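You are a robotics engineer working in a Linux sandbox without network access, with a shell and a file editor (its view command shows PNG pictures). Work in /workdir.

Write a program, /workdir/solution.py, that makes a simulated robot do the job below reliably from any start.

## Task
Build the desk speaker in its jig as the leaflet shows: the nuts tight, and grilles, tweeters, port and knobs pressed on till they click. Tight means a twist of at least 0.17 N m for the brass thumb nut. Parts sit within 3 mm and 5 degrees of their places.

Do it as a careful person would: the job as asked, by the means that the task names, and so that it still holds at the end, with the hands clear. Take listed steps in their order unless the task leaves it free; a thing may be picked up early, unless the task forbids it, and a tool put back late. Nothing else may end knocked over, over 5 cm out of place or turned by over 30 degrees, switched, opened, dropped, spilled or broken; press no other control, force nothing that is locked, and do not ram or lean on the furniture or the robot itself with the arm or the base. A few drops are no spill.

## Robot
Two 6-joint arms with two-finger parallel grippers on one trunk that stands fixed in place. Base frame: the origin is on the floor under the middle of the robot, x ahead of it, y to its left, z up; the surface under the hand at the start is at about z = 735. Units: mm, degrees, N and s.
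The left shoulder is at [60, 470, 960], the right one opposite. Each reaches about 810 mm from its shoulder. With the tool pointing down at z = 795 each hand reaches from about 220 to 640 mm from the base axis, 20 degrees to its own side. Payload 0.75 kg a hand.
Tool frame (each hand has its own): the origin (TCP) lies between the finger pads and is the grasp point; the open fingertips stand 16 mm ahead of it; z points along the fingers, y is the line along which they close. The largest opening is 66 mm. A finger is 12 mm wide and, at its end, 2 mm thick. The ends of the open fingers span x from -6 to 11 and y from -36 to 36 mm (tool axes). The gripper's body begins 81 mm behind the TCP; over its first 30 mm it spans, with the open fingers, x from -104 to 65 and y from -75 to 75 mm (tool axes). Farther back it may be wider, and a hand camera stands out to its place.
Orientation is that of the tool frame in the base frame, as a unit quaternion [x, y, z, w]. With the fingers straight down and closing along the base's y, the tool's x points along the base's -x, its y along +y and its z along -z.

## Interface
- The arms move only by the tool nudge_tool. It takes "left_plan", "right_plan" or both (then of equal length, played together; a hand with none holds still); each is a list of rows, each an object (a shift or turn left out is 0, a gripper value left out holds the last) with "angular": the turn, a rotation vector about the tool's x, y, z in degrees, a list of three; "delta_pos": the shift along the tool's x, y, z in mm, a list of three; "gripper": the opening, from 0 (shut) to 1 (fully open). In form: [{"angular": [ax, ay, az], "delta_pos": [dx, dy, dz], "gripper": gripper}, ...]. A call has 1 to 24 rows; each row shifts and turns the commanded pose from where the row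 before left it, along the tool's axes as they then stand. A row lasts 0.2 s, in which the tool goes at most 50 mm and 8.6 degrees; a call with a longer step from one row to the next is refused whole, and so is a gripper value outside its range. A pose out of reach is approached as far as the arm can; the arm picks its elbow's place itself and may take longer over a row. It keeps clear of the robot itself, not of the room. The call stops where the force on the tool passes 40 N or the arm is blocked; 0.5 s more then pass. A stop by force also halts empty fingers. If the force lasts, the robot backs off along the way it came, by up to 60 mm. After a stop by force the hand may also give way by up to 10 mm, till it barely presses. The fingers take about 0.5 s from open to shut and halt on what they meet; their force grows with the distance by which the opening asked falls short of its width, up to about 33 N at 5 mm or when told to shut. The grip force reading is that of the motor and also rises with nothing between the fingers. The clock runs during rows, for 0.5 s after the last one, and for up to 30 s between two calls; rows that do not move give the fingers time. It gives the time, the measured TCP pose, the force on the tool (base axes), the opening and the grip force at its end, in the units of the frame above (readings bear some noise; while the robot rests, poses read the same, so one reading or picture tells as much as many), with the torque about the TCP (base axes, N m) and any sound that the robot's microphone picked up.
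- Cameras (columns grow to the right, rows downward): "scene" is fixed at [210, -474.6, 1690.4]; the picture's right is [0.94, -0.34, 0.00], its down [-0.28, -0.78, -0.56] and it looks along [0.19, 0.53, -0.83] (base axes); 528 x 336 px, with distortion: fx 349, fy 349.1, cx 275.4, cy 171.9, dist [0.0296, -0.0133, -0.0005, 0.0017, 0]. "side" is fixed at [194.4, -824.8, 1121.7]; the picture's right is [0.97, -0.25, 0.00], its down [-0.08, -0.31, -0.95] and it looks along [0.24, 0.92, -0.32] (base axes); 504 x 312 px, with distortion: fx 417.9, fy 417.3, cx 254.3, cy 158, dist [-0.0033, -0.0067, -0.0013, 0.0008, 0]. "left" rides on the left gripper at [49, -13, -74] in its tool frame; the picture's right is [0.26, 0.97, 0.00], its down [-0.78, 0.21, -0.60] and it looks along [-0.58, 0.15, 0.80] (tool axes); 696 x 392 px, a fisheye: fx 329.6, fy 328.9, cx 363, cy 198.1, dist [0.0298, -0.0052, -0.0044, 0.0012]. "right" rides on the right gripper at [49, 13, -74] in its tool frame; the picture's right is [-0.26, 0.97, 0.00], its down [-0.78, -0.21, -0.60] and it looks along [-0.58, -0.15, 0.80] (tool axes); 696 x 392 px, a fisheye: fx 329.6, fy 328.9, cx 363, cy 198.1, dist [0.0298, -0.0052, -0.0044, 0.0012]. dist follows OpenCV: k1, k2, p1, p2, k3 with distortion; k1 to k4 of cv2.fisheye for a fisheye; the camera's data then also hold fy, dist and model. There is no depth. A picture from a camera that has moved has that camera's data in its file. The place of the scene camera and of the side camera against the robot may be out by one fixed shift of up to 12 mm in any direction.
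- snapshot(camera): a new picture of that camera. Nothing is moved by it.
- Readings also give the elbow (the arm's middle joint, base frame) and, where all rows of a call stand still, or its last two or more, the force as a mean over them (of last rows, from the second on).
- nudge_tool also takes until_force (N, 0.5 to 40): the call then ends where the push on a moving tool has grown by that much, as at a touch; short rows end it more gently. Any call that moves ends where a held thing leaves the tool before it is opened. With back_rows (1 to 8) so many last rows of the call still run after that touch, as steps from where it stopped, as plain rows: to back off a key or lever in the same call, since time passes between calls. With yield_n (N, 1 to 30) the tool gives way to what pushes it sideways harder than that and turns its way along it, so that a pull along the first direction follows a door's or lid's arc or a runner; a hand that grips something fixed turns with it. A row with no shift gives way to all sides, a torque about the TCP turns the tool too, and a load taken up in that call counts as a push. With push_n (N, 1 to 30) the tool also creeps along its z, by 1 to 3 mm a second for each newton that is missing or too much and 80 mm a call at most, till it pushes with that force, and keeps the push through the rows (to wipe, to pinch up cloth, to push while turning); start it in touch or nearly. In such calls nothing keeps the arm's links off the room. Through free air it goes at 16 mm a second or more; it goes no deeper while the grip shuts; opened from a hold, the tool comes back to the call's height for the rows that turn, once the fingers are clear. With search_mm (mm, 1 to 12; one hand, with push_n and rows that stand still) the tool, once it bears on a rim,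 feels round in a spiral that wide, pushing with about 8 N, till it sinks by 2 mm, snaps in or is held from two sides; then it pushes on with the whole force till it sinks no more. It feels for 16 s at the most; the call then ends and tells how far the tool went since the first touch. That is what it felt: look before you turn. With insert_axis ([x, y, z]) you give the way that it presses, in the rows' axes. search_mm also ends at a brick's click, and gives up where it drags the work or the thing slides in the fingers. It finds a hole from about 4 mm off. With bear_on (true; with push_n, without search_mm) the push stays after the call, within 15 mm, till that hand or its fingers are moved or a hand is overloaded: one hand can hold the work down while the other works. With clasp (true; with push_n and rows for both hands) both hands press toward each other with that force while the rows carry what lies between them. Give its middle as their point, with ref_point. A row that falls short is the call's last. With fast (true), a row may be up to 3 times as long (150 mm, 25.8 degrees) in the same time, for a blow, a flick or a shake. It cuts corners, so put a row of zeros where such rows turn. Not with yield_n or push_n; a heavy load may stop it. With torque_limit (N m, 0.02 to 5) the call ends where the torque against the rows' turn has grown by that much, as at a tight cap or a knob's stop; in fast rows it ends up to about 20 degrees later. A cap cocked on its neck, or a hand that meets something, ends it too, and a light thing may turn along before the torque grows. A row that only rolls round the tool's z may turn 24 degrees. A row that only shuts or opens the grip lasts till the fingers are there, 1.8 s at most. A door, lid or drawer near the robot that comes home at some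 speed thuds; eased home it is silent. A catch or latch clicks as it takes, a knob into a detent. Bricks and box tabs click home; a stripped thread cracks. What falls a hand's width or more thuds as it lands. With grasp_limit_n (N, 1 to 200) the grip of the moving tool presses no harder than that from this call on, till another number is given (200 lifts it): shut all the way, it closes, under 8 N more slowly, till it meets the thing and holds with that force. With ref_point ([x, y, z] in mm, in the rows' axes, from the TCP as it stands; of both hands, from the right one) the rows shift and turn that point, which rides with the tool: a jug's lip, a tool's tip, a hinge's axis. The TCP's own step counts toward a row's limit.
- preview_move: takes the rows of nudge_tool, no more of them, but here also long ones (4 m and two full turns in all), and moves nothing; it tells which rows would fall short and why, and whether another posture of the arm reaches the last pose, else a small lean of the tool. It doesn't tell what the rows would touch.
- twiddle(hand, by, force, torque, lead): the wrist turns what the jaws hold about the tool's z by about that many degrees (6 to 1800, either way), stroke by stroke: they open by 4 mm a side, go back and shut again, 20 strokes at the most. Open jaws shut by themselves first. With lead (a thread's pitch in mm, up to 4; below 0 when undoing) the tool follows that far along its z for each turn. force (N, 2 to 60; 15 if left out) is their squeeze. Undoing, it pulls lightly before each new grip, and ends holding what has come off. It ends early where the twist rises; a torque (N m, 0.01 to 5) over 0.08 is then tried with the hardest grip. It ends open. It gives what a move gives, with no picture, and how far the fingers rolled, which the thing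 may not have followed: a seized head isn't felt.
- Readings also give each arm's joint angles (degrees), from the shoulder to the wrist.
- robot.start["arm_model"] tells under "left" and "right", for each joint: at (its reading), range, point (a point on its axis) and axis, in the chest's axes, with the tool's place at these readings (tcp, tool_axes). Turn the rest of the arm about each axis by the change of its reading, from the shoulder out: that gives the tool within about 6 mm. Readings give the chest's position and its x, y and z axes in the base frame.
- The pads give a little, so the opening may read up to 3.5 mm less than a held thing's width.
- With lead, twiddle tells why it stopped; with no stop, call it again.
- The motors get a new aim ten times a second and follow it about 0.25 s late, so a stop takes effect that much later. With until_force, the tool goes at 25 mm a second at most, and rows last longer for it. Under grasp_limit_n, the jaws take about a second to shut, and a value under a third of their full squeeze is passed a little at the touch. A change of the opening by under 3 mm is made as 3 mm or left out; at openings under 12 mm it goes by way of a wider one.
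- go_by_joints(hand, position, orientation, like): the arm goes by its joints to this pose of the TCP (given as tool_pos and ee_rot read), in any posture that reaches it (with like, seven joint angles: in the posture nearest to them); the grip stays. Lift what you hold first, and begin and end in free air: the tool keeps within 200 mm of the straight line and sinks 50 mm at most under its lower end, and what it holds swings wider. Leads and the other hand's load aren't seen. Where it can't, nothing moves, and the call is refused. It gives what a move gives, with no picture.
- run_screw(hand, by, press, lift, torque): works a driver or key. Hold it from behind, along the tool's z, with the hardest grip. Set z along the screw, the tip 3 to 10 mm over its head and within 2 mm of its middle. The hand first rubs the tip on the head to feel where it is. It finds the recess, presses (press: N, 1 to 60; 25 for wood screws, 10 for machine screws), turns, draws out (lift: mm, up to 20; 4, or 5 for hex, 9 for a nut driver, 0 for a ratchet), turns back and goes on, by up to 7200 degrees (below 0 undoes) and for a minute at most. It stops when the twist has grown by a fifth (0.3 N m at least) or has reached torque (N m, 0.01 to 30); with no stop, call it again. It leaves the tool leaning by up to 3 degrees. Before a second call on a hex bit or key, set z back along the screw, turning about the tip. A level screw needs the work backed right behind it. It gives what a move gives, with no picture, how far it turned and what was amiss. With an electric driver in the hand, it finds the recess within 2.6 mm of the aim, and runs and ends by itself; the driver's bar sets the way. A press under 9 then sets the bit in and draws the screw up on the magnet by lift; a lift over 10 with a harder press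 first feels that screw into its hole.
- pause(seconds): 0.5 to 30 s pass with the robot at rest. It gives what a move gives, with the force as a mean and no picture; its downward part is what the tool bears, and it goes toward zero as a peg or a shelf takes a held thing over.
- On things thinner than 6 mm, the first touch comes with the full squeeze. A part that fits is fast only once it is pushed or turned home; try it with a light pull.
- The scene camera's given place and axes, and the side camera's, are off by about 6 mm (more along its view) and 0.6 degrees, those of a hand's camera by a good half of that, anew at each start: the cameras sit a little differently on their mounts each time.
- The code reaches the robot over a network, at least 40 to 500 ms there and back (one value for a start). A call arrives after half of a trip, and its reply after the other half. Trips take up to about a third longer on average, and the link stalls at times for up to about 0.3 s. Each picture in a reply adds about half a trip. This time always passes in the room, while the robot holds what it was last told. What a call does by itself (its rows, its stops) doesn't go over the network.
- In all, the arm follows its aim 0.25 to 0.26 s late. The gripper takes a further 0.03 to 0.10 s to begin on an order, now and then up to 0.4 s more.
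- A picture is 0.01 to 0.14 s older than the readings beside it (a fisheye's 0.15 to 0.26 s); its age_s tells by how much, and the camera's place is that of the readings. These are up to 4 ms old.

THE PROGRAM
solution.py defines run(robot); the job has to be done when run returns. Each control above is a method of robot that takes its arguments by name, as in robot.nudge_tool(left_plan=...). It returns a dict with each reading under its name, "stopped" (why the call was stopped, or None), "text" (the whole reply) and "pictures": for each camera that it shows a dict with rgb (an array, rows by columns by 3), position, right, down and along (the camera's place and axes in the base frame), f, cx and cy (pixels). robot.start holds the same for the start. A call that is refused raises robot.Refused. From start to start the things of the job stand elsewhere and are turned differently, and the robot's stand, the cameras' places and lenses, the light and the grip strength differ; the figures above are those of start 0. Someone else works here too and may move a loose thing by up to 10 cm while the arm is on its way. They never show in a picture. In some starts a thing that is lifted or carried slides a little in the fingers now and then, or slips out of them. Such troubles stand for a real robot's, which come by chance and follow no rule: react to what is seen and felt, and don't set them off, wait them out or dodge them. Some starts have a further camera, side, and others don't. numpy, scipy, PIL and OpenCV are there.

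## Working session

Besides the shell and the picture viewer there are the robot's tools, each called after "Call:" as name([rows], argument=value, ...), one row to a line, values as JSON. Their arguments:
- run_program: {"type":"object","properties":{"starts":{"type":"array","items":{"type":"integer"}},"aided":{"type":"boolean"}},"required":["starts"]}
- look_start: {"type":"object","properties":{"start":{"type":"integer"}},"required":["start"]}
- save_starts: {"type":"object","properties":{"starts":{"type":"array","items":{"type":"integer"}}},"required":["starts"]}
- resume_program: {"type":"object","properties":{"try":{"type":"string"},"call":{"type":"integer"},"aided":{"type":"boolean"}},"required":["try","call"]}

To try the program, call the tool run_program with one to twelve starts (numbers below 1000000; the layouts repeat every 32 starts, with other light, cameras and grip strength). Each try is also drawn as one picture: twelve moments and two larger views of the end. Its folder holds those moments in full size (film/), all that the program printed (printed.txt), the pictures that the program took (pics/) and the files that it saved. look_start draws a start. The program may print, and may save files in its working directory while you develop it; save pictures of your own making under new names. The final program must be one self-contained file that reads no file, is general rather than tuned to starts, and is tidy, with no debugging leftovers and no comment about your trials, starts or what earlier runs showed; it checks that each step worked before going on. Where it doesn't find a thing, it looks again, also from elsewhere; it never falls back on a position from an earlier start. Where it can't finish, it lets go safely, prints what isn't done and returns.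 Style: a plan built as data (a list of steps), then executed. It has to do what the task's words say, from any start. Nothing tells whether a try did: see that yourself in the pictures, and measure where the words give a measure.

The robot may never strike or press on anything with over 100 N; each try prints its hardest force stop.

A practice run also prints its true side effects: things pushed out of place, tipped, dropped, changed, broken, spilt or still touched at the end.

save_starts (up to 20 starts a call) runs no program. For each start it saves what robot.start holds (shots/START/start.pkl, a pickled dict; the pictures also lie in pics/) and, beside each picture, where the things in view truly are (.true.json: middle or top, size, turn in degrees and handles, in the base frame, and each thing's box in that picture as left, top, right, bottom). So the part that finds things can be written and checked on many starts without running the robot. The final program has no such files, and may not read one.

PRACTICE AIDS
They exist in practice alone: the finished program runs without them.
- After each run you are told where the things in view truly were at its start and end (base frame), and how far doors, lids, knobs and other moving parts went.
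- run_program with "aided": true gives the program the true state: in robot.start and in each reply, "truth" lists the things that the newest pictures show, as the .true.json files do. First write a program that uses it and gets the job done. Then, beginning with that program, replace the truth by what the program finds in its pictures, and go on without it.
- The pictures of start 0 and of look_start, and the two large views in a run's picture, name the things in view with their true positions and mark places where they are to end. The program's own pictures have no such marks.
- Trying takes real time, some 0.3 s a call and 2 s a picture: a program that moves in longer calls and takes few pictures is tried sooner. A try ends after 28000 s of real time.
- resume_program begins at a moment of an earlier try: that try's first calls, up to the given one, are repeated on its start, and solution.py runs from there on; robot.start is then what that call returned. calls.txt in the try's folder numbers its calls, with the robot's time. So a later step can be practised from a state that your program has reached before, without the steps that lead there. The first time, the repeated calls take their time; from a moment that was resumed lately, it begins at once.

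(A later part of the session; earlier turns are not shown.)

```bash
cd /workdir; cat src/j_move.py src/k_hand.py
```

```text
# ---------------------------------------------------------------------------------------------
# Getting about, and looking
# ---------------------------------------------------------------------------------------------

MIRROR = {"left": 1, "right": -1}
LOOK_BACK = 58.0


def station(side, x, y, z, yaw=0.0, pitch=0.0):
    """A pose of the left hand, or its mirror image for the right one."""
    return pose((x, MIRROR[side] * y, z), pointing(MIRROR[side] * yaw, pitch))


def parking(side):
    return station(side, 330, 430, 1000)


def vantage(side, point, height, turn):
    """A pose from which a hand's camera looks down on a point of the table."""
    bearing = np.degrees(np.arctan2(*(point[:2] - SHOULDER[side][:2])[::-1])) + turn
    return pose(np.r_[point[:2], TABLE + height] - 0.4 * height * rot_z(bearing)[:, 0], pointing(bearing, -5))


def overlook(part, hold):
    """A pose behind the grasp from which the whole of the part shows between the open fingers."""
    kind = part.kind
    along = apply(inv(hold.G), kind.shape.rigid_edges[:, :3])[:, 0]
    aside = np.clip(max(along.mean() + 10, along.max() - 22), 0, 55)
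    return part.T @ hold.G @ pose((aside, 0, hold.grip.point[2] - kind.height - LOOK_BACK))


class Scout:
    """Moves the hands over the bench and keeps track of where things are."""

    def __init__(self, robot):
        self.arms = Arms(robot)
        self.calibration = self.arms.calibration
        self.bench = Bench(self.calibration)
        self.hold = None

    def travel(self, side, goal, part=None, opening=None, rest=3):
        """Takes a hand, with the part that it may hold, over everything on the way to a pose."""
        arms, relief = self.arms, self.bench.relief(part)
        other = SIDES[1 - SIDES.index(side)]
        if distance(arms.tool(other), parking(other)) > 40 and distance(goal, parking(side)) > 1:
            self.travel(other, parking(other), rest=0)
        points = hand_points(arms.width(side) if opening is None else max(opening, arms.width(side)))
        if part:
            points = np.vstack([points, apply(inv(self.hold.G), part.kind.shape.rigid_edges[:, :3])])
        start = arms.tool(side)
        samples = [arms.path(side, start, goal)(s) for s in np.linspace(0, 1, 30)]
        wanting = [relief.depths(apply(T, points))[-1] + 14 for T in samples]
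        level = max([T[2, 3] + more for T, more in zip(samples, wanting) if more > 0], default=0)
        if level > start[2, 3] + 2:
            arms.rise(side, level - start[2, 3], 20)
        arms.anchor(side)
        start, above = arms.tool(side), lifted(goal, max(0, level - goal[2, 3]))
        path, last = arms.path(side, start, above), level < goal[2, 3] + 2
        allowed = [relief.overreach(apply(T, points)) for T in (start, above)]

        def clear_of_stands(s):
            excess = relief.overreach(apply(path(s), points)) - np.interp(s, (0, 1), allowed)
            return shifted(path(s), np.array([-max(excess, 0), 0, 0]))

        if not (arms.follow(side, clear_of_stands, TRAVEL, opening, rest * last)
                and (last or arms.go(side, goal, 20, rest=rest))):
            raise Trouble(f"the {side} arm was stopped on its way")

    def survey(self):
        """Finds the cameras' mounts, the cabinet and the kit's parts."""
        arms, bench, views = self.arms, self.bench, []
        for side in SIDES:
            picture = arms.robot.start["pictures"][side]
            self.calibration.mount[side], share = find_mount(picture, arms.given[side])
            trace("mount", side, share, twist_between(arms.given[side], self.calibration.mount[side], TIP))
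            arms.anchor(side)
        for left, right in ((290, 290), (480, 100), (290, 290), (100, 480)):
            arms.go_both({"left": station("left", 350, left, 1035, 0, -14),
                          "right": station("right", 350, right, 1035, 0, -14)}, rest=3)
            if len(views) != 4 or left != right:
                views += [arms.look(side) for side in SIDES]
        if not bench.find_cabinet(views):
            raise Trouble("the cabinet is not in sight")
        for side in SIDES:
            x, y = bench.cabinet[:2, 3] * (1, MIRROR[side])
            self.travel(side, station(side, x + 30, y + 215, 985, -80))
            views.append(arms.look(side))
        bench.calibrate(views)
        bench.find_parts(views)
        trace("calibration", self.calibration.x)
        trace("lacking", [kind.name for kind in bench.lacking()])

    def look_for(self, kind, near=None):
        """Looks for a part of a kind about a place, and then all over the bench."""
        grid = [self.bench.cabinet[:3, 3] + (x, y, 0) for x in (-150, 50) for y in range(-440, 441, 220)]
        if near is not None:
            grid = [near, near] + sorted(grid, key=lambda point: np.linalg.norm(point - near))
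        for count, point in enumerate(grid):
            side = min(SIDES, key=lambda side: np.linalg.norm(point - SHOULDER[side]))
            self.arms.rise(side, max(0, TABLE + 130 - self.arms.tool(side)[2, 3]), 20)
            self.travel(side, vantage(side, point, 170, 35 * MIRROR[side] * (count % 2)), opening=FULL_OPENING)
            view = self.arms.look(side)
            found = self.bench.find_stray(view, kind, point)
            trace("look for", kind.name, point, found, self.bench.parts[-1].T[:3, 3])
            trace_fit("stray", view, self.bench.others()[-1:] * found)
            if found:
                return
        raise Trouble(f"no {kind.name} is to be seen")

    def sight(self, view, part, radius, leeway):
        """Finds a standing part near where it was. Tells whether the picture shows it there."""
        kind, others, T = part.kind, self.bench.things(part), part.T
        leeway = [leeway, leeway, 2.5, 0.5, 0.5, 0.01 if kind.round else leeway]
        fit = view.search(kind.shape, T, leeway, apply(T, kind.middle), radius, others)
        score = quality(view, kind, fit, others) if fit.count else 0.0
        trace("sight", kind.name, fit.share, fit.count, score, twist_between(T, fit.T, T[:3, 3]))
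        trace_fit("sight", view, [(kind.shape, fit.T)], others)
        if score < 0.25:
            return False
        ray = apply(fit.T, kind.level * UP) - view.eye
        higher = (fit.T - T)[2, 3]
        part.T = shifted(fit.T, ray / ray[2] * (0.6 * kind.crisp * np.clip(higher, -4, 4) - higher))
        return True

    def see_held(self, view, part):
        """Finds how the part sits in the fingers. Gives how far it has shifted and turned there."""
        hold, kind = self.hold, part.kind
        T, pads = view.tool @ inv(hold.G), apply(view.tool, TIP - 6 * UP)
        axes = np.kron(np.eye(2), view.tool[:3, :3])
        tight, loose = (axes @ np.diag(np.square(leeway)) @ axes.T
                        for leeway in ([1.2, 0.5, 1.2, 0.8, 1.0, 0.8], [4.0, 0.8, 5.0, 2.0, 9.0, 2.0]))
        best = Fit(T, share=0.3)
        if kind is not PAD:
            best = max(best, view.fit(kind.shape, T, tight, pads, (), (8, 5, 3, 2)), key=lambda fit: fit.share)
            slid = max((view.fit(kind.shape, twisted(T, axes @ twist, pads), loose, pads, (), (12, 8, 5, 3, 2), T)
                        for twist in ([0] * 6, [0, 0, 4, 0, 0, 0], [0, 0, 0, 0, 7, 0], [0, 0, 0, 0, -7, 0])),
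                       key=lambda fit: fit.share)
            trace("held", kind.name, best.share, best.count, axes.T @ twist_between(T, best.T, pads),
                  slid.share, axes.T @ twist_between(T, slid.T, pads))
            best = slid if slid.share > best.share + 0.12 else best
        hold.G, part.T = inv(best.T) @ view.tool, best.T
        return twist_between(T, best.T, pads)

    def see_host(self, view, *without):
        """Finds the cabinet in a picture. Gives the fit, or None."""
        shape, T, others = self.bench.host, self.bench.cabinet, self.bench.others(*without)
        fit = view.search(shape, T, [3, 3, 2.5, 0.7, 0.7, 1.0], apply(view.tool, TIP), 20, others)
        trace("host", fit.share, fit.count, twist_between(T, fit.T, apply(view.tool, TIP)))
        trace_fit("host", view, [(shape, fit.T)] + [
            pair for pair in others if np.linalg.norm(pair[1][:3, 3] - apply(view.tool, TIP)) < 90], others)
        return fit if fit.share > 0.35 and fit.count > 20 else None

    def see_seated(self, view, part, seat):
        """Finds a part about a pose in the cabinet's axes. Gives its twist from there, or None."""
        kind, believed = part.kind, self.bench.cabinet
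        host = kind is not BAFFLE and self.see_host(view, part)
        cabinet = host.T if host else believed
        others = [(shape, cabinet @ inv(believed) @ T) for shape, T in self.bench.things(part)]
        T = cabinet @ seat
        leeway, middle = [3, 3, 4, 3, 3, 0.01 if kind.round else 3], apply(T, kind.middle)
        fit = view.fit(kind.shape, T, leeway, middle, others, (8, 5, 3, 2))
        if fit.share < 0.6:
            wider = view.search(kind.shape, T, 2 * np.array(leeway), middle, 30, others)
            fit = wider if wider.share > fit.share + 0.1 else fit
        score = quality(view, kind, fit, others) if fit.count else 0.0
        trace("seated", kind.name, fit.share, fit.count, score, twist_between(T, fit.T, middle))
        trace_fit("seated", view, [(kind.shape, fit.T)], others)
        if score < 0.2:
            return None
        part.T = believed @ inv(cabinet) @ fit.T
        return twist_between(T, fit.T, middle)


# ---------------------------------------------------------------------------------------------
# Taking a part, and feeling it into its seat
# ---------------------------------------------------------------------------------------------

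CAUGHT = 2.4  # a part that stays this far above where it was sent has caught on something
DIP = 5.0
SCRUB_FORCE, SCRUB_DRAG = 2.6, 2.0
LANES = (0, 1.5, 0, -1.5, -3, -1, 1, 3, 1, -2)


class Handler(Scout):
    @property
    def held(self):
        """The pose of the held part."""
        return self.arms.tool(self.hold.side) @ inv(self.hold.G)

    @property
    def foot(self):
        """The middle of the held part's underside, in tool axes."""
        return inv(self.hold.G)[:3, 3]

    def height_over(self, T):
        return (self.held - T)[2, 3]

    def carry(self, T, speed, rest=2):
        self.arms.go(self.hold.side, T @ self.hold.G, speed, rest=rest)

    def pick(self, part, leg):
        arms, hold, kind, side = self.arms, leg.hold, part.kind, leg.hold.side
        part.T = part.T @ leg.first_turn
        self.travel(side, overlook(part, hold), opening=FULL_OPENING)
        if not self.sight(arms.look(side), part, 30, 6.0):
            raise Lost("it is not where it was")
        depth = kind.height - hold.grip.point[2]
        arms.go(side, lifted(part.T @ hold.G, depth + 8), GENTLE, opening=hold.grip.width + PICK_SLACK, rest=3)
        if kind.round and not self.sight(arms.look(side), part, 10, 2.0):
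            raise Lost("it is not where it was")
        grasp = part.T @ hold.G
        arms.go(side, grasp, 2 * CREEP, rest=2)
        miss = (inv(grasp) @ arms.tool(side))[:3, 3]
        trace("down", miss)
        if miss[2] < -4:
            arms.rise(side, depth + 15)
            raise Lost("the fingers came down on something")
        arms.play(Motion(arms, side).grip(0), grasp_limit_n=kind.squeeze)
        trace("shut", arms.width(side), arms.reply[side + "_grip_force"], (inv(grasp) @ arms.tool(side))[:3, 3])
        if not 0.6 * hold.grip.width < arms.width(side) < hold.grip.width + 3:
            self.open_and_rise(side, max(hold.grip.width, arms.width(side)) + PICK_SLACK, depth + 15)
            raise Lost("the fingers missed it")
        hold.G, self.hold = leg.last_turn @ hold.G @ pose(miss * (1, 0, 1)), hold
        arms.load[side], arms.gripped[side] = (kind.weight, apply(inv(hold.G), kind.middle)), arms.width(side)
        arms.rise(side, 25)

    def open_and_rise(self, side, opening, height):
        """Eases off whatever the hand bears, opens it and lifts it clear."""
        arms = self.arms
        arms.unload(side)
        here = arms.tool(side)
        motion = Motion(arms, side).to(here).rest(1).grip(opening)
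        arms.play(motion.through(sum(paced(arms.path(side, here, lifted(here, height)), GENTLE), [])))

    def let_go(self, part):
        hold, part.T, self.hold = self.hold, self.held, None
        top = max(part.T[2, 3] + part.kind.height, self.bench.relief(part).top_under(part.T[:3, 3]))
        self.open_and_rise(hold.side, hold.grip.width + RELEASE_SLACK,
                           top + 10 - apply(self.arms.tool(hold.side), TIP)[2])

    def feed(self, target, floor, free=()):
        """Lowers the held part by steps to a height over a pose, with long ones through the free heights.

        Tells whether it got there without catching."""
        while True:
            height = self.height_over(target)
            stride = min(14, height - free[0]) if free and free[0] + 4.5 < height < free[1] else 4.5
            height = max(floor, height - stride)
            self.carry(lifted(target, height), max(CREEP, stride / 2))
            trace("feed", height, twist_between(target, self.held, target[:3, 3]))
            if self.height_over(target) > height + CAUGHT:
                return False
            if height == floor:
                return True

    def scrub(self, target, radius, lanes=LANES):
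        """Rubs the held part about on what it has caught on. Tells whether it sank.

        The arm is stiff only toward its shoulder, so the strokes go that way while their lane drifts aside."""
        side, caught = self.hold.side, self.height_over(target)
        self.arms.play(Motion(self.arms, side).to(lifted(target, caught) @ self.hold.G, -SCRUB_FORCE * UP, self.foot).rest(2))
        trace("lean", twist_between(target, self.held, target[:3, 3]))
        if self.height_over(target) < caught - 2:
            return True
        out = unit((target[:3, 3] - SHOULDER[side]) * (1, 1, 0))
        aside = np.cross(UP, out)
        lane, bias = (self.held - target)[:3, 3] @ aside, 0.0
        for count, goal in enumerate(lanes):
            motion = Motion(self.arms, side)
            turn = upright(0, 0, 0, np.degrees(1.2 / radius) * np.sin(2.4 * count) if radius else 0)
            for row in range(9):
                way = (-1) ** (count + row // 3)
                swing = way * (2 * (row % 3) - 1) / 3 * (1.6 + 0.12 * count)
                T = shifted(target, swing * out + (bias + lane + (goal - lane) * (row + 1) / 9) * aside + caught * UP)
                motion.to(T @ turn @ self.hold.G, way * SCRUB_DRAG * out - SCRUB_FORCE * UP, self.foot)
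            self.arms.play(motion)
            offset = (self.held - target)[:3, 3]
            trace("scrub", goal, offset @ aside, offset @ out, offset[2], twist_between(target, self.held, target[:3, 3])[3:])
            if offset[2] < caught - 2:
                return True
            lane, bias = goal, np.clip(bias + 0.6 * (goal - offset @ aside), -4, 4)
        return False

    def work_down(self, kind, target, floor, enough, free=()):
        """Feeds the held part down, scrubbing where it catches above the height that is enough.

        Gives the pose that it then is over, or None where it doesn't go on."""
        while not self.feed(target, floor, free) and self.height_over(target) > enough:
            if not self.scrub(target, 0 if kind.round else kind.radius):
                return None
            target = shifted(target, (self.held - target)[:3, 3] * (1, 1, 0))
        return target

    def line_up(self, part, step):
        """Brings the held part to just over its first touch. Gives the pose that it is to be let go at, as seen."""
        seen = None
        for _ in range(4):
            view = self.arms.look(self.hold.side)
            self.see_held(view, part)
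            fit = self.see_host(view)
            if fit and (seen is None or fit.count > seen.count / 2):
                seen = fit
            if seen is None:
                raise Trouble("the cabinet does not show")
            ready = lifted(seen.T @ step.release @ step.slant.pose(), step.entry + 6)
            miss = twist_between(self.held, ready, ready[:3, 3])
            trace("line up", miss)
            if np.linalg.norm(miss[:2]) < 3 and -8 < miss[2] < 2.5 and np.linalg.norm(miss[3:]) < 2.0:
                break
            self.carry(ready, GENTLE, rest=3)
        return seen.T @ step.release

    def dip(self, part, step, target):
        """Puts the part's lowest corner in, leans that on the walls, and rights the part about it."""
        depth, slant = step.entry - DIP, step.slant
        if self.work_down(part.kind, target @ slant.pose(), depth, depth + CAUGHT) is None:
            return False
        push = -0.35 * unit(target[:3, :3] @ slant.shift * (1, 1, 0))
        shares = [(1, 0.5), (1, 0), (1, 0), (0.8, 0), (0.6, 0), (0.4, 0), (0.2, 0), (0, 0)]
        self.arms.play(Motion(self.arms, self.hold.side).through(
            [lifted(target @ slant.pose(*share), depth) @ self.hold.G for share in shares], push, self.foot).rest(2))
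        trace("dipped", twist_between(target, self.held, target[:3, 3]))
        return True

    def enter(self, part, step, target):
        """Works the part down into its seat. Gives the seat's pose as felt, or None where it doesn't go in."""
        if step.slant is not SQUARE and not self.dip(part, step, target):
            return None
        free = (8, step.entry - 7)
        if part.kind is DIVIDER:
            target = self.work_down(part.kind, target, step.entry - 16, step.entry - 13, free)
            if target is None or np.linalg.norm(self.see_held(self.arms.look(self.hold.side), part)[3:]) > 3:
                return None
        return self.work_down(part.kind, target, -2.0, min(6.5, 0.55 * step.entry), free)

    def insert(self, part, step):
        """Gets the held part into its seat, with a new look for each try."""
        for _ in range(3):
            aimed = self.line_up(part, step)
            target = self.enter(part, step, aimed)
            if target is not None:
                return target
            self.back_out(aimed, step)
        raise Trouble("it does not go in")

    def back_out(self, target, step):
        self.arms.rise(self.hold.side, step.entry + 12 - self.height_over(target), 2 * CREEP, rest=3)
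```

```bash
cd /workdir; cat src/l_work.py src/m_run.py; cat src/e_kin.py
```

```text
# ---------------------------------------------------------------------------------------------
# Fixing the parts
# ---------------------------------------------------------------------------------------------

GRIP_PRESSES, TIP_PRESSES = (11, 17), (14, 22, 28, 33)
RUNNING_PINCH = 2.2  # by this much the opening falls short of a nut while it runs freely
SEATED_TWIST, TIGHT_TWIST = 0.075, 0.27
MOST_TRIES = 9


class Builder(Handler):
    def set_down(self, part, step):
        self.see_held(self.arms.look(self.hold.side), part)
        target = self.bench.cabinet @ step.seat
        self.feed(target, -3.5, (4, 40))
        self.let_go(part)
        part.T = upright(*part.T[:2, 3], target[2, 3], yaw_of(part.T))

    def lay_in(self, part, step):
        self.insert(part, step)
        self.let_go(part)

    def click_in(self, part, step):
        """Pushes the part home in the grip, or else with the fingertips on its rim."""
        arms, side = self.arms, self.hold.side
        snaps = arms.snaps
        self.insert(part, step)
        R = arms.tool(side)[:3, :3]
        corner = TIP + np.array([TIP_HALF_WIDTH * np.clip(-R[2, 0] / 0.1, -1, 1), 0, 0])
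        top = pose(apply(self.held, part.kind.level * UP) - R @ corner, R)
        snapped = arms.snaps > snaps or arms.press(side, GRIP_PRESSES, self.foot)
        self.let_go(part)
        if snapped:
            return
        trace("unsnapped", arms.play(Motion(arms, side).rest(2)), self.see_seated(arms.look(side), part, step.seat))
        for _ in range(2):
            arms.go(side, lifted(top, 5), GENTLE, opening=part.kind.rim, rest=1)
            arms.go(side, lifted(top, -2.5), CREEP, rest=1)
            trace("on top", twist_between(top, arms.tool(side), apply(top, corner)), arms.width(side))
            snapped = arms.press(side, TIP_PRESSES, corner)
            arms.rise(side, 15)
            arms.anchor(side)
            if snapped:
                return
        raise Trouble("it does not click")

    def swing(self, motion, T, start, end, force=NO_FORCE):
        """Adds the rows that turn the hand clockwise about a nut at T, from one angle to another."""
        def path(s):
            return T @ upright(0, 0, 0, -start - s * (end - start)) @ self.hold.G
        speed = 22 - 0.2 * abs(self.hold.pitch)
        return motion.through(sum(paced(path, TRAVEL, speed), []), force, self.foot)

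    def start_thread(self, part, step):
        """Turns the nut on its stud till it stands a light pull. Gives its seat's pose."""
        arms, side, stroke = self.arms, self.hold.side, self.hold.stroke
        for _ in range(3):
            target = self.line_up(part, step)
            self.feed(target, 0)
            self.scrub(target, 0, LANES[:1])
            height = self.height_over(target)
            arms.play(self.swing(Motion(arms, side, True), lifted(target, height), 0, stroke, -SCRUB_FORCE * UP).rest(2))
            trace("first stroke", stroke, twist_between(target, self.held, target[:3, 3]), arms.twist(side))
            before = self.held
            self.carry(lifted(before, 7), CREEP)
            trace("pulled", self.height_over(before))
            if self.height_over(before) < 3.5:
                self.carry(before, CREEP)
                return shifted(target, (self.held - target)[:3, 3] * (1, 1, 0))
            self.back_out(target, step)
            arms.play(self.swing(Motion(arms, side, True), lifted(target, step.entry + 14), stroke, 0).rest(3))
        raise Trouble("its thread does not catch")

    def regrip(self, T, angle):
        """Opens the fingers and turns them back round the nut."""
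        side = self.hold.side
        motion = Motion(self.arms, side, True).grip(self.hold.grip.width + PICK_SLACK)
        self.arms.play(self.swing(motion, T, angle, 0).rest(2))

    def tighten(self, T):
        """Turns the nut on by small steps with the hardest grip. Gives the angle, and whether it got tight."""
        arms, side = self.arms, self.hold.side
        arms.play(Motion(arms, side).grip(0))
        angle, stride, twist = 0.0, 1.5, 0.0
        while angle + stride < self.hold.stroke and twist < TIGHT_TWIST:
            angle += stride
            arms.play(Motion(arms, side).to(T @ upright(0, 0, 0, -angle) @ self.hold.G).rest(1))
            rise, twist = arms.twist(side) - twist, arms.twist(side)
            trace("tighten", angle, twist, twist_between(T, self.held, T[:3, 3]), arms.width(side))
            stride = np.clip(stride * (TIGHT_TWIST + 0.02 - twist) / max(rise, 0.01), 0.6, min(2 * stride, 8))
        return angle, twist >= TIGHT_TWIST

    def screw_on(self, part, step):
        """Runs the nut down stroke by stroke in a light grip, then tightens it."""
        arms, hold, side = self.arms, self.hold, self.hold.side
        seat, angle, seated = self.start_thread(part, step), hold.stroke, False
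        height = self.height_over(seat)
        hold.G = upright(0, 0, 0, yaw_of(hold.G @ inv(hold.grip.tool(0, hold.pitch, 0)))) @ hold.grip.tool(0, hold.pitch, 0)
        arms.unload(side)
        for _ in range(5000 // hold.stroke):
            self.regrip(lifted(seat, height), angle)
            twist = self.see_seated(arms.look(side), part, lifted(step.seat, height))
            height = np.clip(height + (0 if twist is None else 0.7 * twist[2]), 0, step.entry)
            if seated:
                angle, tight = self.tighten(lifted(seat, height))
                if tight:
                    return self.let_go(part)
            else:
                motion = Motion(arms, side, True).grip(hold.grip.width - RUNNING_PINCH)
                arms.play(self.swing(motion, lifted(seat, height), 0, hold.stroke).rest(2))
                angle, seated = hold.stroke, arms.twist(side) > SEATED_TWIST
                trace("stroke", height, arms.twist(side), twist_between(seat, self.held, seat[:3, 3]), arms.width(side),
                      arms.reply[side + "_grip_force"])
        self.let_go(part)
        raise Trouble("it does not get tight")

    def check(self, part, step, hold):
        """Looks whether a part that was let go sits in its seat."""
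        part.T = self.bench.cabinet @ step.seat
        self.travel(hold.side, overlook(part, hold), opening=FULL_OPENING)
        twist = self.see_seated(self.arms.look(hold.side), part, step.seat)
        trace("CHECK", part.kind.name, twist)
        if step.finish == "lay_in" and twist is None:
            raise Lost("it is not in its seat")
        if step.finish == "lay_in" and (np.linalg.norm(twist[:3]) > 4.5 or np.linalg.norm(twist[3:]) > 5):
            raise Trouble("it sits askew")

    def choose(self, step):
        """The loose part that suits a step best, and its first carry."""
        if not self.bench.loose(step.kind):
            self.look_for(step.kind)
        seat = self.bench.cabinet @ step.seat
        part, leg = min(((part, Planner(self.bench, part).first_leg(step)) for part in self.bench.loose(step.kind)),
                        key=lambda pair: pair[1].cost + distance(pair[0].T, seat) / 300)
        if leg.hold is None:
            raise Trouble(f"the {step.kind.name} is out of reach")
        trace("LEG", step.kind.name, leg.cost, leg.step.finish, leg.hold.side, leg.hold.pitch, leg.hold.stroke, part.T[:3, 3],
              yaw_and_tilt(part.T @ leg.first_turn @ leg.hold.G)[0], (self.bench.cabinet @ leg.step.seat)[:3, 3],
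              yaw_and_tilt(self.bench.cabinet @ leg.step.release @ leg.last_turn @ leg.hold.G)[0])
        return part, leg

    def put_back(self, part, T):
        """Takes the held part back to where it was picked up."""
        self.travel(self.hold.side, lifted(T, 25) @ self.hold.G, part)
        self.see_held(self.arms.look(self.hold.side), part)
        self.work_down(part.kind, T, -3.5, 6)
        self.let_go(part)
        part.T = T

    def attempt(self, part, leg):
        """One carry. A part that doesn't go in is put back."""
        self.pick(part, leg)
        source = part.T @ inv(leg.last_turn)
        try:
            self.travel(leg.hold.side, leg.step.approach(self.bench.cabinet) @ leg.hold.G, part)
            getattr(self, leg.step.finish)(part, leg.step)
        except Lost:
            raise
        except Trouble:
            if self.hold:
                self.put_back(part, source)
            raise
        if leg.step.finish != "set_down":
            self.check(part, leg.step, leg.hold)

    def fit(self, step):
        """Does one step of the plan, trying again where something goes wrong."""
        for _ in range(MOST_TRIES):
            part, leg = self.choose(step)
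            try:
                self.attempt(part, leg)
                if leg.step is step:
                    return self.bench.mark_fitted(part)
            except Lost as trouble:
                trace("LOST", step.kind.name, trouble)
                near, self.hold = (self.held if self.hold else part.T)[:3, 3], None
                self.bench.parts.remove(part)
                self.look_for(step.kind, near)
            except Trouble as trouble:
                trace("TROUBLE", step.kind.name, trouble)
        raise Trouble(f"the {step.kind.name} could not be fitted")

    def withdraw(self):
        for side in SIDES:
            self.travel(side, parking(side), rest=0)


# ---------------------------------------------------------------------------------------------
# The plan, in the leaflet's order
# ---------------------------------------------------------------------------------------------

# The fingers have room beside the battery only while they lean away from the near wall.
LEANING = Slant((18.5, 0, 0), (0, 12, 0), (-0.7, 0, 0))
DROPPED = Slant((0, 0, 0), (0, 0, 0), (0, 0, 7))
BATTERY_CORNER = Slant((18.5, 33, 0), (-4, 0, 0), (-2, -3, 0))
DIVIDER_CORNER = Slant((-60.4, 0, 0), (0, -5, 0), (3, 0, 0))

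PLAN = [
    Step(BATTERY, (-26, 0, FLOOR), 7.5, "lay_in", release=LEANING, slant=BATTERY_CORNER, hover=(0, 0, 28)),
    Step(AMPLIFIER, (31, 0, FLOOR), 9.0, "lay_in", hover=(-3, 0, 28)),
    Step(DIVIDER, (0, -42, FLOOR), 61.0, "lay_in", slant=DIVIDER_CORNER, stop=(0, 42, FLOOR)),
    Step(DIVIDER, (0, 42, FLOOR), 61.0, "lay_in", slant=DIVIDER_CORNER),
    Step(PAD, (0, -84.5, FLOOR), 54.0, "lay_in", release=DROPPED, stop=(0, 84.5, FLOOR)),
    Step(PAD, (0, 84.5, FLOOR), 54.0, "lay_in", release=DROPPED),
    Step(BAFFLE, (0, 0, RIM), 20.0, "lay_in", hover=(42, 0, 9)),
    *[Step(NUT, (x, y, FACE), 8.3, "screw_on", hover=(0, 0, 22)) for x, y in STUDS],
    *[Step(DRIVER, (-18, y, FACE - 21), 21.0, "lay_in") for y in (78, -78)],
    *[Step(GRILLE, (-18, y, FACE), 9.0, "click_in") for y in (78, -78)],
    Step(PORT, (-26, 0, FACE - 35.4), 35.4, "click_in"),
    *[Step(TWEETER, (38, y, FACE - 10.5), 10.5, "click_in") for y in (78, -78)],
    *[Step(KNOB, (39, y, FACE + 1), 10.0, "click_in") for y in (16, -16)],
]


def run(robot):
    builder = Builder(robot)
    builder.survey()
    for step in PLAN:
        try:
            builder.fit(step)
        except Trouble as trouble:
            print(trouble)
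    builder.withdraw()

# ---------------------------------------------------------------------------------------------
# The arms' geometry, and what the cameras teach about where the hands truly are
# ---------------------------------------------------------------------------------------------

SIDES = ("left", "right")
SHOULDER = {"left": np.array([60.0, 470.0, 960.0]), "right": np.array([60.0, -470.0, 960.0])}
UPPER_ARM, FOREARM, HAND = np.array([59.55, 0.0, 300.0]), 300.0, 199.7
LONGEST_STRETCH, STRAIGHTEST_ELBOW = 603.0, 35.0
JOINT_SIGNS = {"left": np.array([-1, 1, 1, -1, 1, -1]), "right": np.ones(6)}
FINGERS_DOWN = np.diag([-1.0, 1.0, -1.0])


def pointing(yaw=0.0, pitch=0.0, lean=0.0):
    """Fingers down, pitched away from the camera's side, leaning along the closing line."""
    return rot_z(yaw) @ rot((lean, 0, 0)) @ rot_y(-pitch) @ FINGERS_DOWN


def chain(side, q):
    """A point on each joint's axis, the axes, and the tool's pose."""
    waist = rot_z(q[0])
    upper = waist @ rot_y(q[1])
    fore = upper @ rot_y(q[2])
    rolled = fore @ rot_z(q[3])
    bent = rolled @ rot_y(q[4])
    elbow = SHOULDER[side] + upper @ UPPER_ARM
    wrist = elbow + FOREARM * fore[:, 2]
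    points = np.array([SHOULDER[side], SHOULDER[side], elbow, wrist, wrist, wrist])
    axes = np.array([UP, waist[:, 1], waist[:, 1], fore[:, 2], rolled[:, 1], bent[:, 2]])
    return points, axes, pose(wrist + HAND * bent[:, 2], bent @ rot_z(q[5]))


def wrist_of(T):
    return T[:3, 3] - HAND * T[:3, 2]


def stretch(side, T):
    return float(np.linalg.norm(wrist_of(T) - SHOULDER[side]))


def joints_of(side, T, longest=605.7):
    """The six joint angles that give the pose, or come nearest to it."""
    w = wrist_of(T) - SHOULDER[side]
    upper, crook = np.linalg.norm(UPPER_ARM), np.arctan2(UPPER_ARM[0], UPPER_ARM[2])
    cosine = (min(w @ w, longest ** 2) - upper ** 2 - FOREARM ** 2) / (2 * upper * FOREARM)
    bend = np.arccos(np.clip(cosine, -1, 1))
    lift = np.arctan2(np.hypot(w[0], w[1]), w[2]) - np.arctan2(FOREARM * np.sin(bend), upper + FOREARM * cosine)
    arm = np.degrees([np.arctan2(w[1], w[0]), lift - crook, bend + crook])
    M = (rot_z(arm[0]) @ rot_y(arm[1] + arm[2])).T @ T[:3, :3]
    hand = np.arctan2(M[1, 2], M[0, 2]), np.arccos(np.clip(M[2, 2], -1, 1)), np.arctan2(M[2, 1], -M[2, 0])
    return np.r_[arm, np.degrees(hand)]


def jacobian(side, q, point):
    """How a point of the hand shifts (mm) and turns (degrees) for a degree of each joint."""
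    points, axes, _ = chain(side, q)
    return np.vstack([np.radians(np.cross(axes, point - points)).T, axes.T])


def blended_joints(side, angles, T):
    """The joint angles that best agree with their own coarse readings and with the tool's read pose."""
    q = np.array(angles, float)[[0, 1, 3, 4, 5, 6]] * JOINT_SIGNS[side]
    tool = chain(side, q)[2]
    weights = 1 / np.array([0.06, 0.06, 0.06, 0.06, 0.06, 0.06])
    J = jacobian(side, q, tool[:3, 3]) * weights[:, None]
    return q + np.linalg.solve(J.T @ J + np.eye(6) / 0.035 ** 2, J.T @ (twist_between(tool, T, tool[:3, 3]) * weights))


def weight_torques(side, q):
    """The torque (N m) of the arm's own weight about each joint."""
    points, axes, tool = chain(side, q)
    centres = np.array([(points[1] + 2 * points[2]) / 3, (points[2] + points[3]) / 2, apply(tool, (-15, 0, -115))])
    masses = np.array([0.8, 0.75, 0.9]) * (np.array([1, 2, 5]) >= np.arange(6)[:, None])
    arms = masses @ centres - masses.sum(1)[:, None] * points
    return 0.00981 * (arms[:, 0] * axes[:, 1] - arms[:, 1] * axes[:, 0])


def picture_pose(picture):
    axes = np.array([picture["right"], picture["down"], picture["along"]], float).T
    return pose(picture["position"], Rotation.from_matrix(axes).as_matrix())


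class Calibration:
    """A Kalman filter over each arm's joint offsets, its sag, its camera's turn, and the cabinet's place."""

    ARM_GUESS = [0, 0, 0, 0, 0, 0, 0, 0, -0.3, 0, -0.15, 0]
    ARM_DOUBT = [2.0, 1.5, 2.0, 2.0, 2.0, 2.0, 0.12, 0.2, 0.5, 0.3, 0.3, 0.3]
    MISFIT = np.diag(np.square([0.7, 0.7, 0.7, 0.15, 0.15, 0.15]))
    USUAL_TORQUES = np.array([7.5, 3.5, 0.15])

    def __init__(self):
        self.x = np.r_[self.ARM_GUESS * 2, 0.0, 0.0, 0.0]
        self.P = np.diag(np.square(self.ARM_DOUBT * 2 + [30.0, 30.0, 5.0]))
        self.mount = {}

    def _own(self, side, x=None):
        return (self.x if x is None else x)[12 * SIDES.index(side):][:12]

    def _errors(self, side, q, x=None):
        own = self._own(side, x)
        errors = own[:6].copy()
        errors[[1, 2, 4]] += own[6:9] * (weight_torques(side, q)[[1, 2, 4]] - self.USUAL_TORQUES)
        return errors

    def tool(self, side, q, x=None):
        """The true pose of the tool when the joints read q."""
        return chain(side, q + self._errors(side, q, x))[2]

    def camera(self, side, q, x=None):
        return self.tool(side, q, x) @ turned(self.mount[side], rot(self._own(side, x)[9:]), TIP)

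    def joints(self, side, T):
        """What the joints read when the tool is truly at T."""
        true = joints_of(side, T, LONGEST_STRETCH)
        return true - self._errors(side, true - self._errors(side, true))

    def longest(self, side):
        """How far the wrist truly is from the shoulder at the straightest that the elbow goes."""
        return stretch(side, chain(side, np.array([0, 0, STRAIGHTEST_ELBOW + self._own(side)[2], 0, 0, 0]))[2])

    def cabinet(self, x=None):
        x = self.x if x is None else x
        return upright(x[24], x[25], CABINET_FOOT, x[26])

    def _sighting(self, side, q, x, seen):
        camera = self.camera(side, q, x)
        return twist_between(self.cabinet(x), camera @ seen, camera[:3, 3])

    def _slopes(self, side, q, x, seen):
        now = self._sighting(side, q, x, seen)
        H = np.zeros((6, 27))
        for i in [*range(12 * SIDES.index(side), 12 * SIDES.index(side) + 12), 24, 25, 26]:
            H[:, i] = (self._sighting(side, q, x + 0.01 * np.eye(27)[i], seen) - now) * 100
        return now, H

    def doubt(self, side, q):
        """The covariance of where the cabinet shows, as a twist about the camera."""
        H = self._slopes(side, q, self.x, inv(self.camera(side, q)) @ self.cabinet())[1]
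        return H @ self.P @ H.T + self.MISFIT

    def learn(self, side, q, seen, information):
        """Takes in a sighting: the cabinet's pose in the camera's axes."""
        noise = np.linalg.inv(information + 1e-3 * np.eye(6)) + self.MISFIT
        x = self.x
        for _ in range(3):
            miss, H = self._slopes(side, q, x, seen)
            gain = self.P @ H.T @ np.linalg.inv(H @ self.P @ H.T + noise)
            x = self.x + gain @ (H @ (x - self.x) - miss)
        self.x, self.P = x, self.P - gain @ H @ self.P


def find_mount(picture, given):
    """The camera's true pose in tool axes, from where the open fingers show in its picture."""
    view, fingers = View(picture, given), FingerOutline(FULL_OPENING)
    starts = [pose((x, y, z)) for x in (0, -4, 4) for y in (0, -3, 3) for z in (-2, 2)]
    fits = [view.fit(fingers, start, [2.5, 2.5, 2.5, 0.25, 0.25, 0.25], view.eye, (), (12, 8, 5, 3, 2), pose())
            for start in starts]
    best = max(fits, key=lambda fit: fit.share)
    return inv(best.T) @ given, best.share
```

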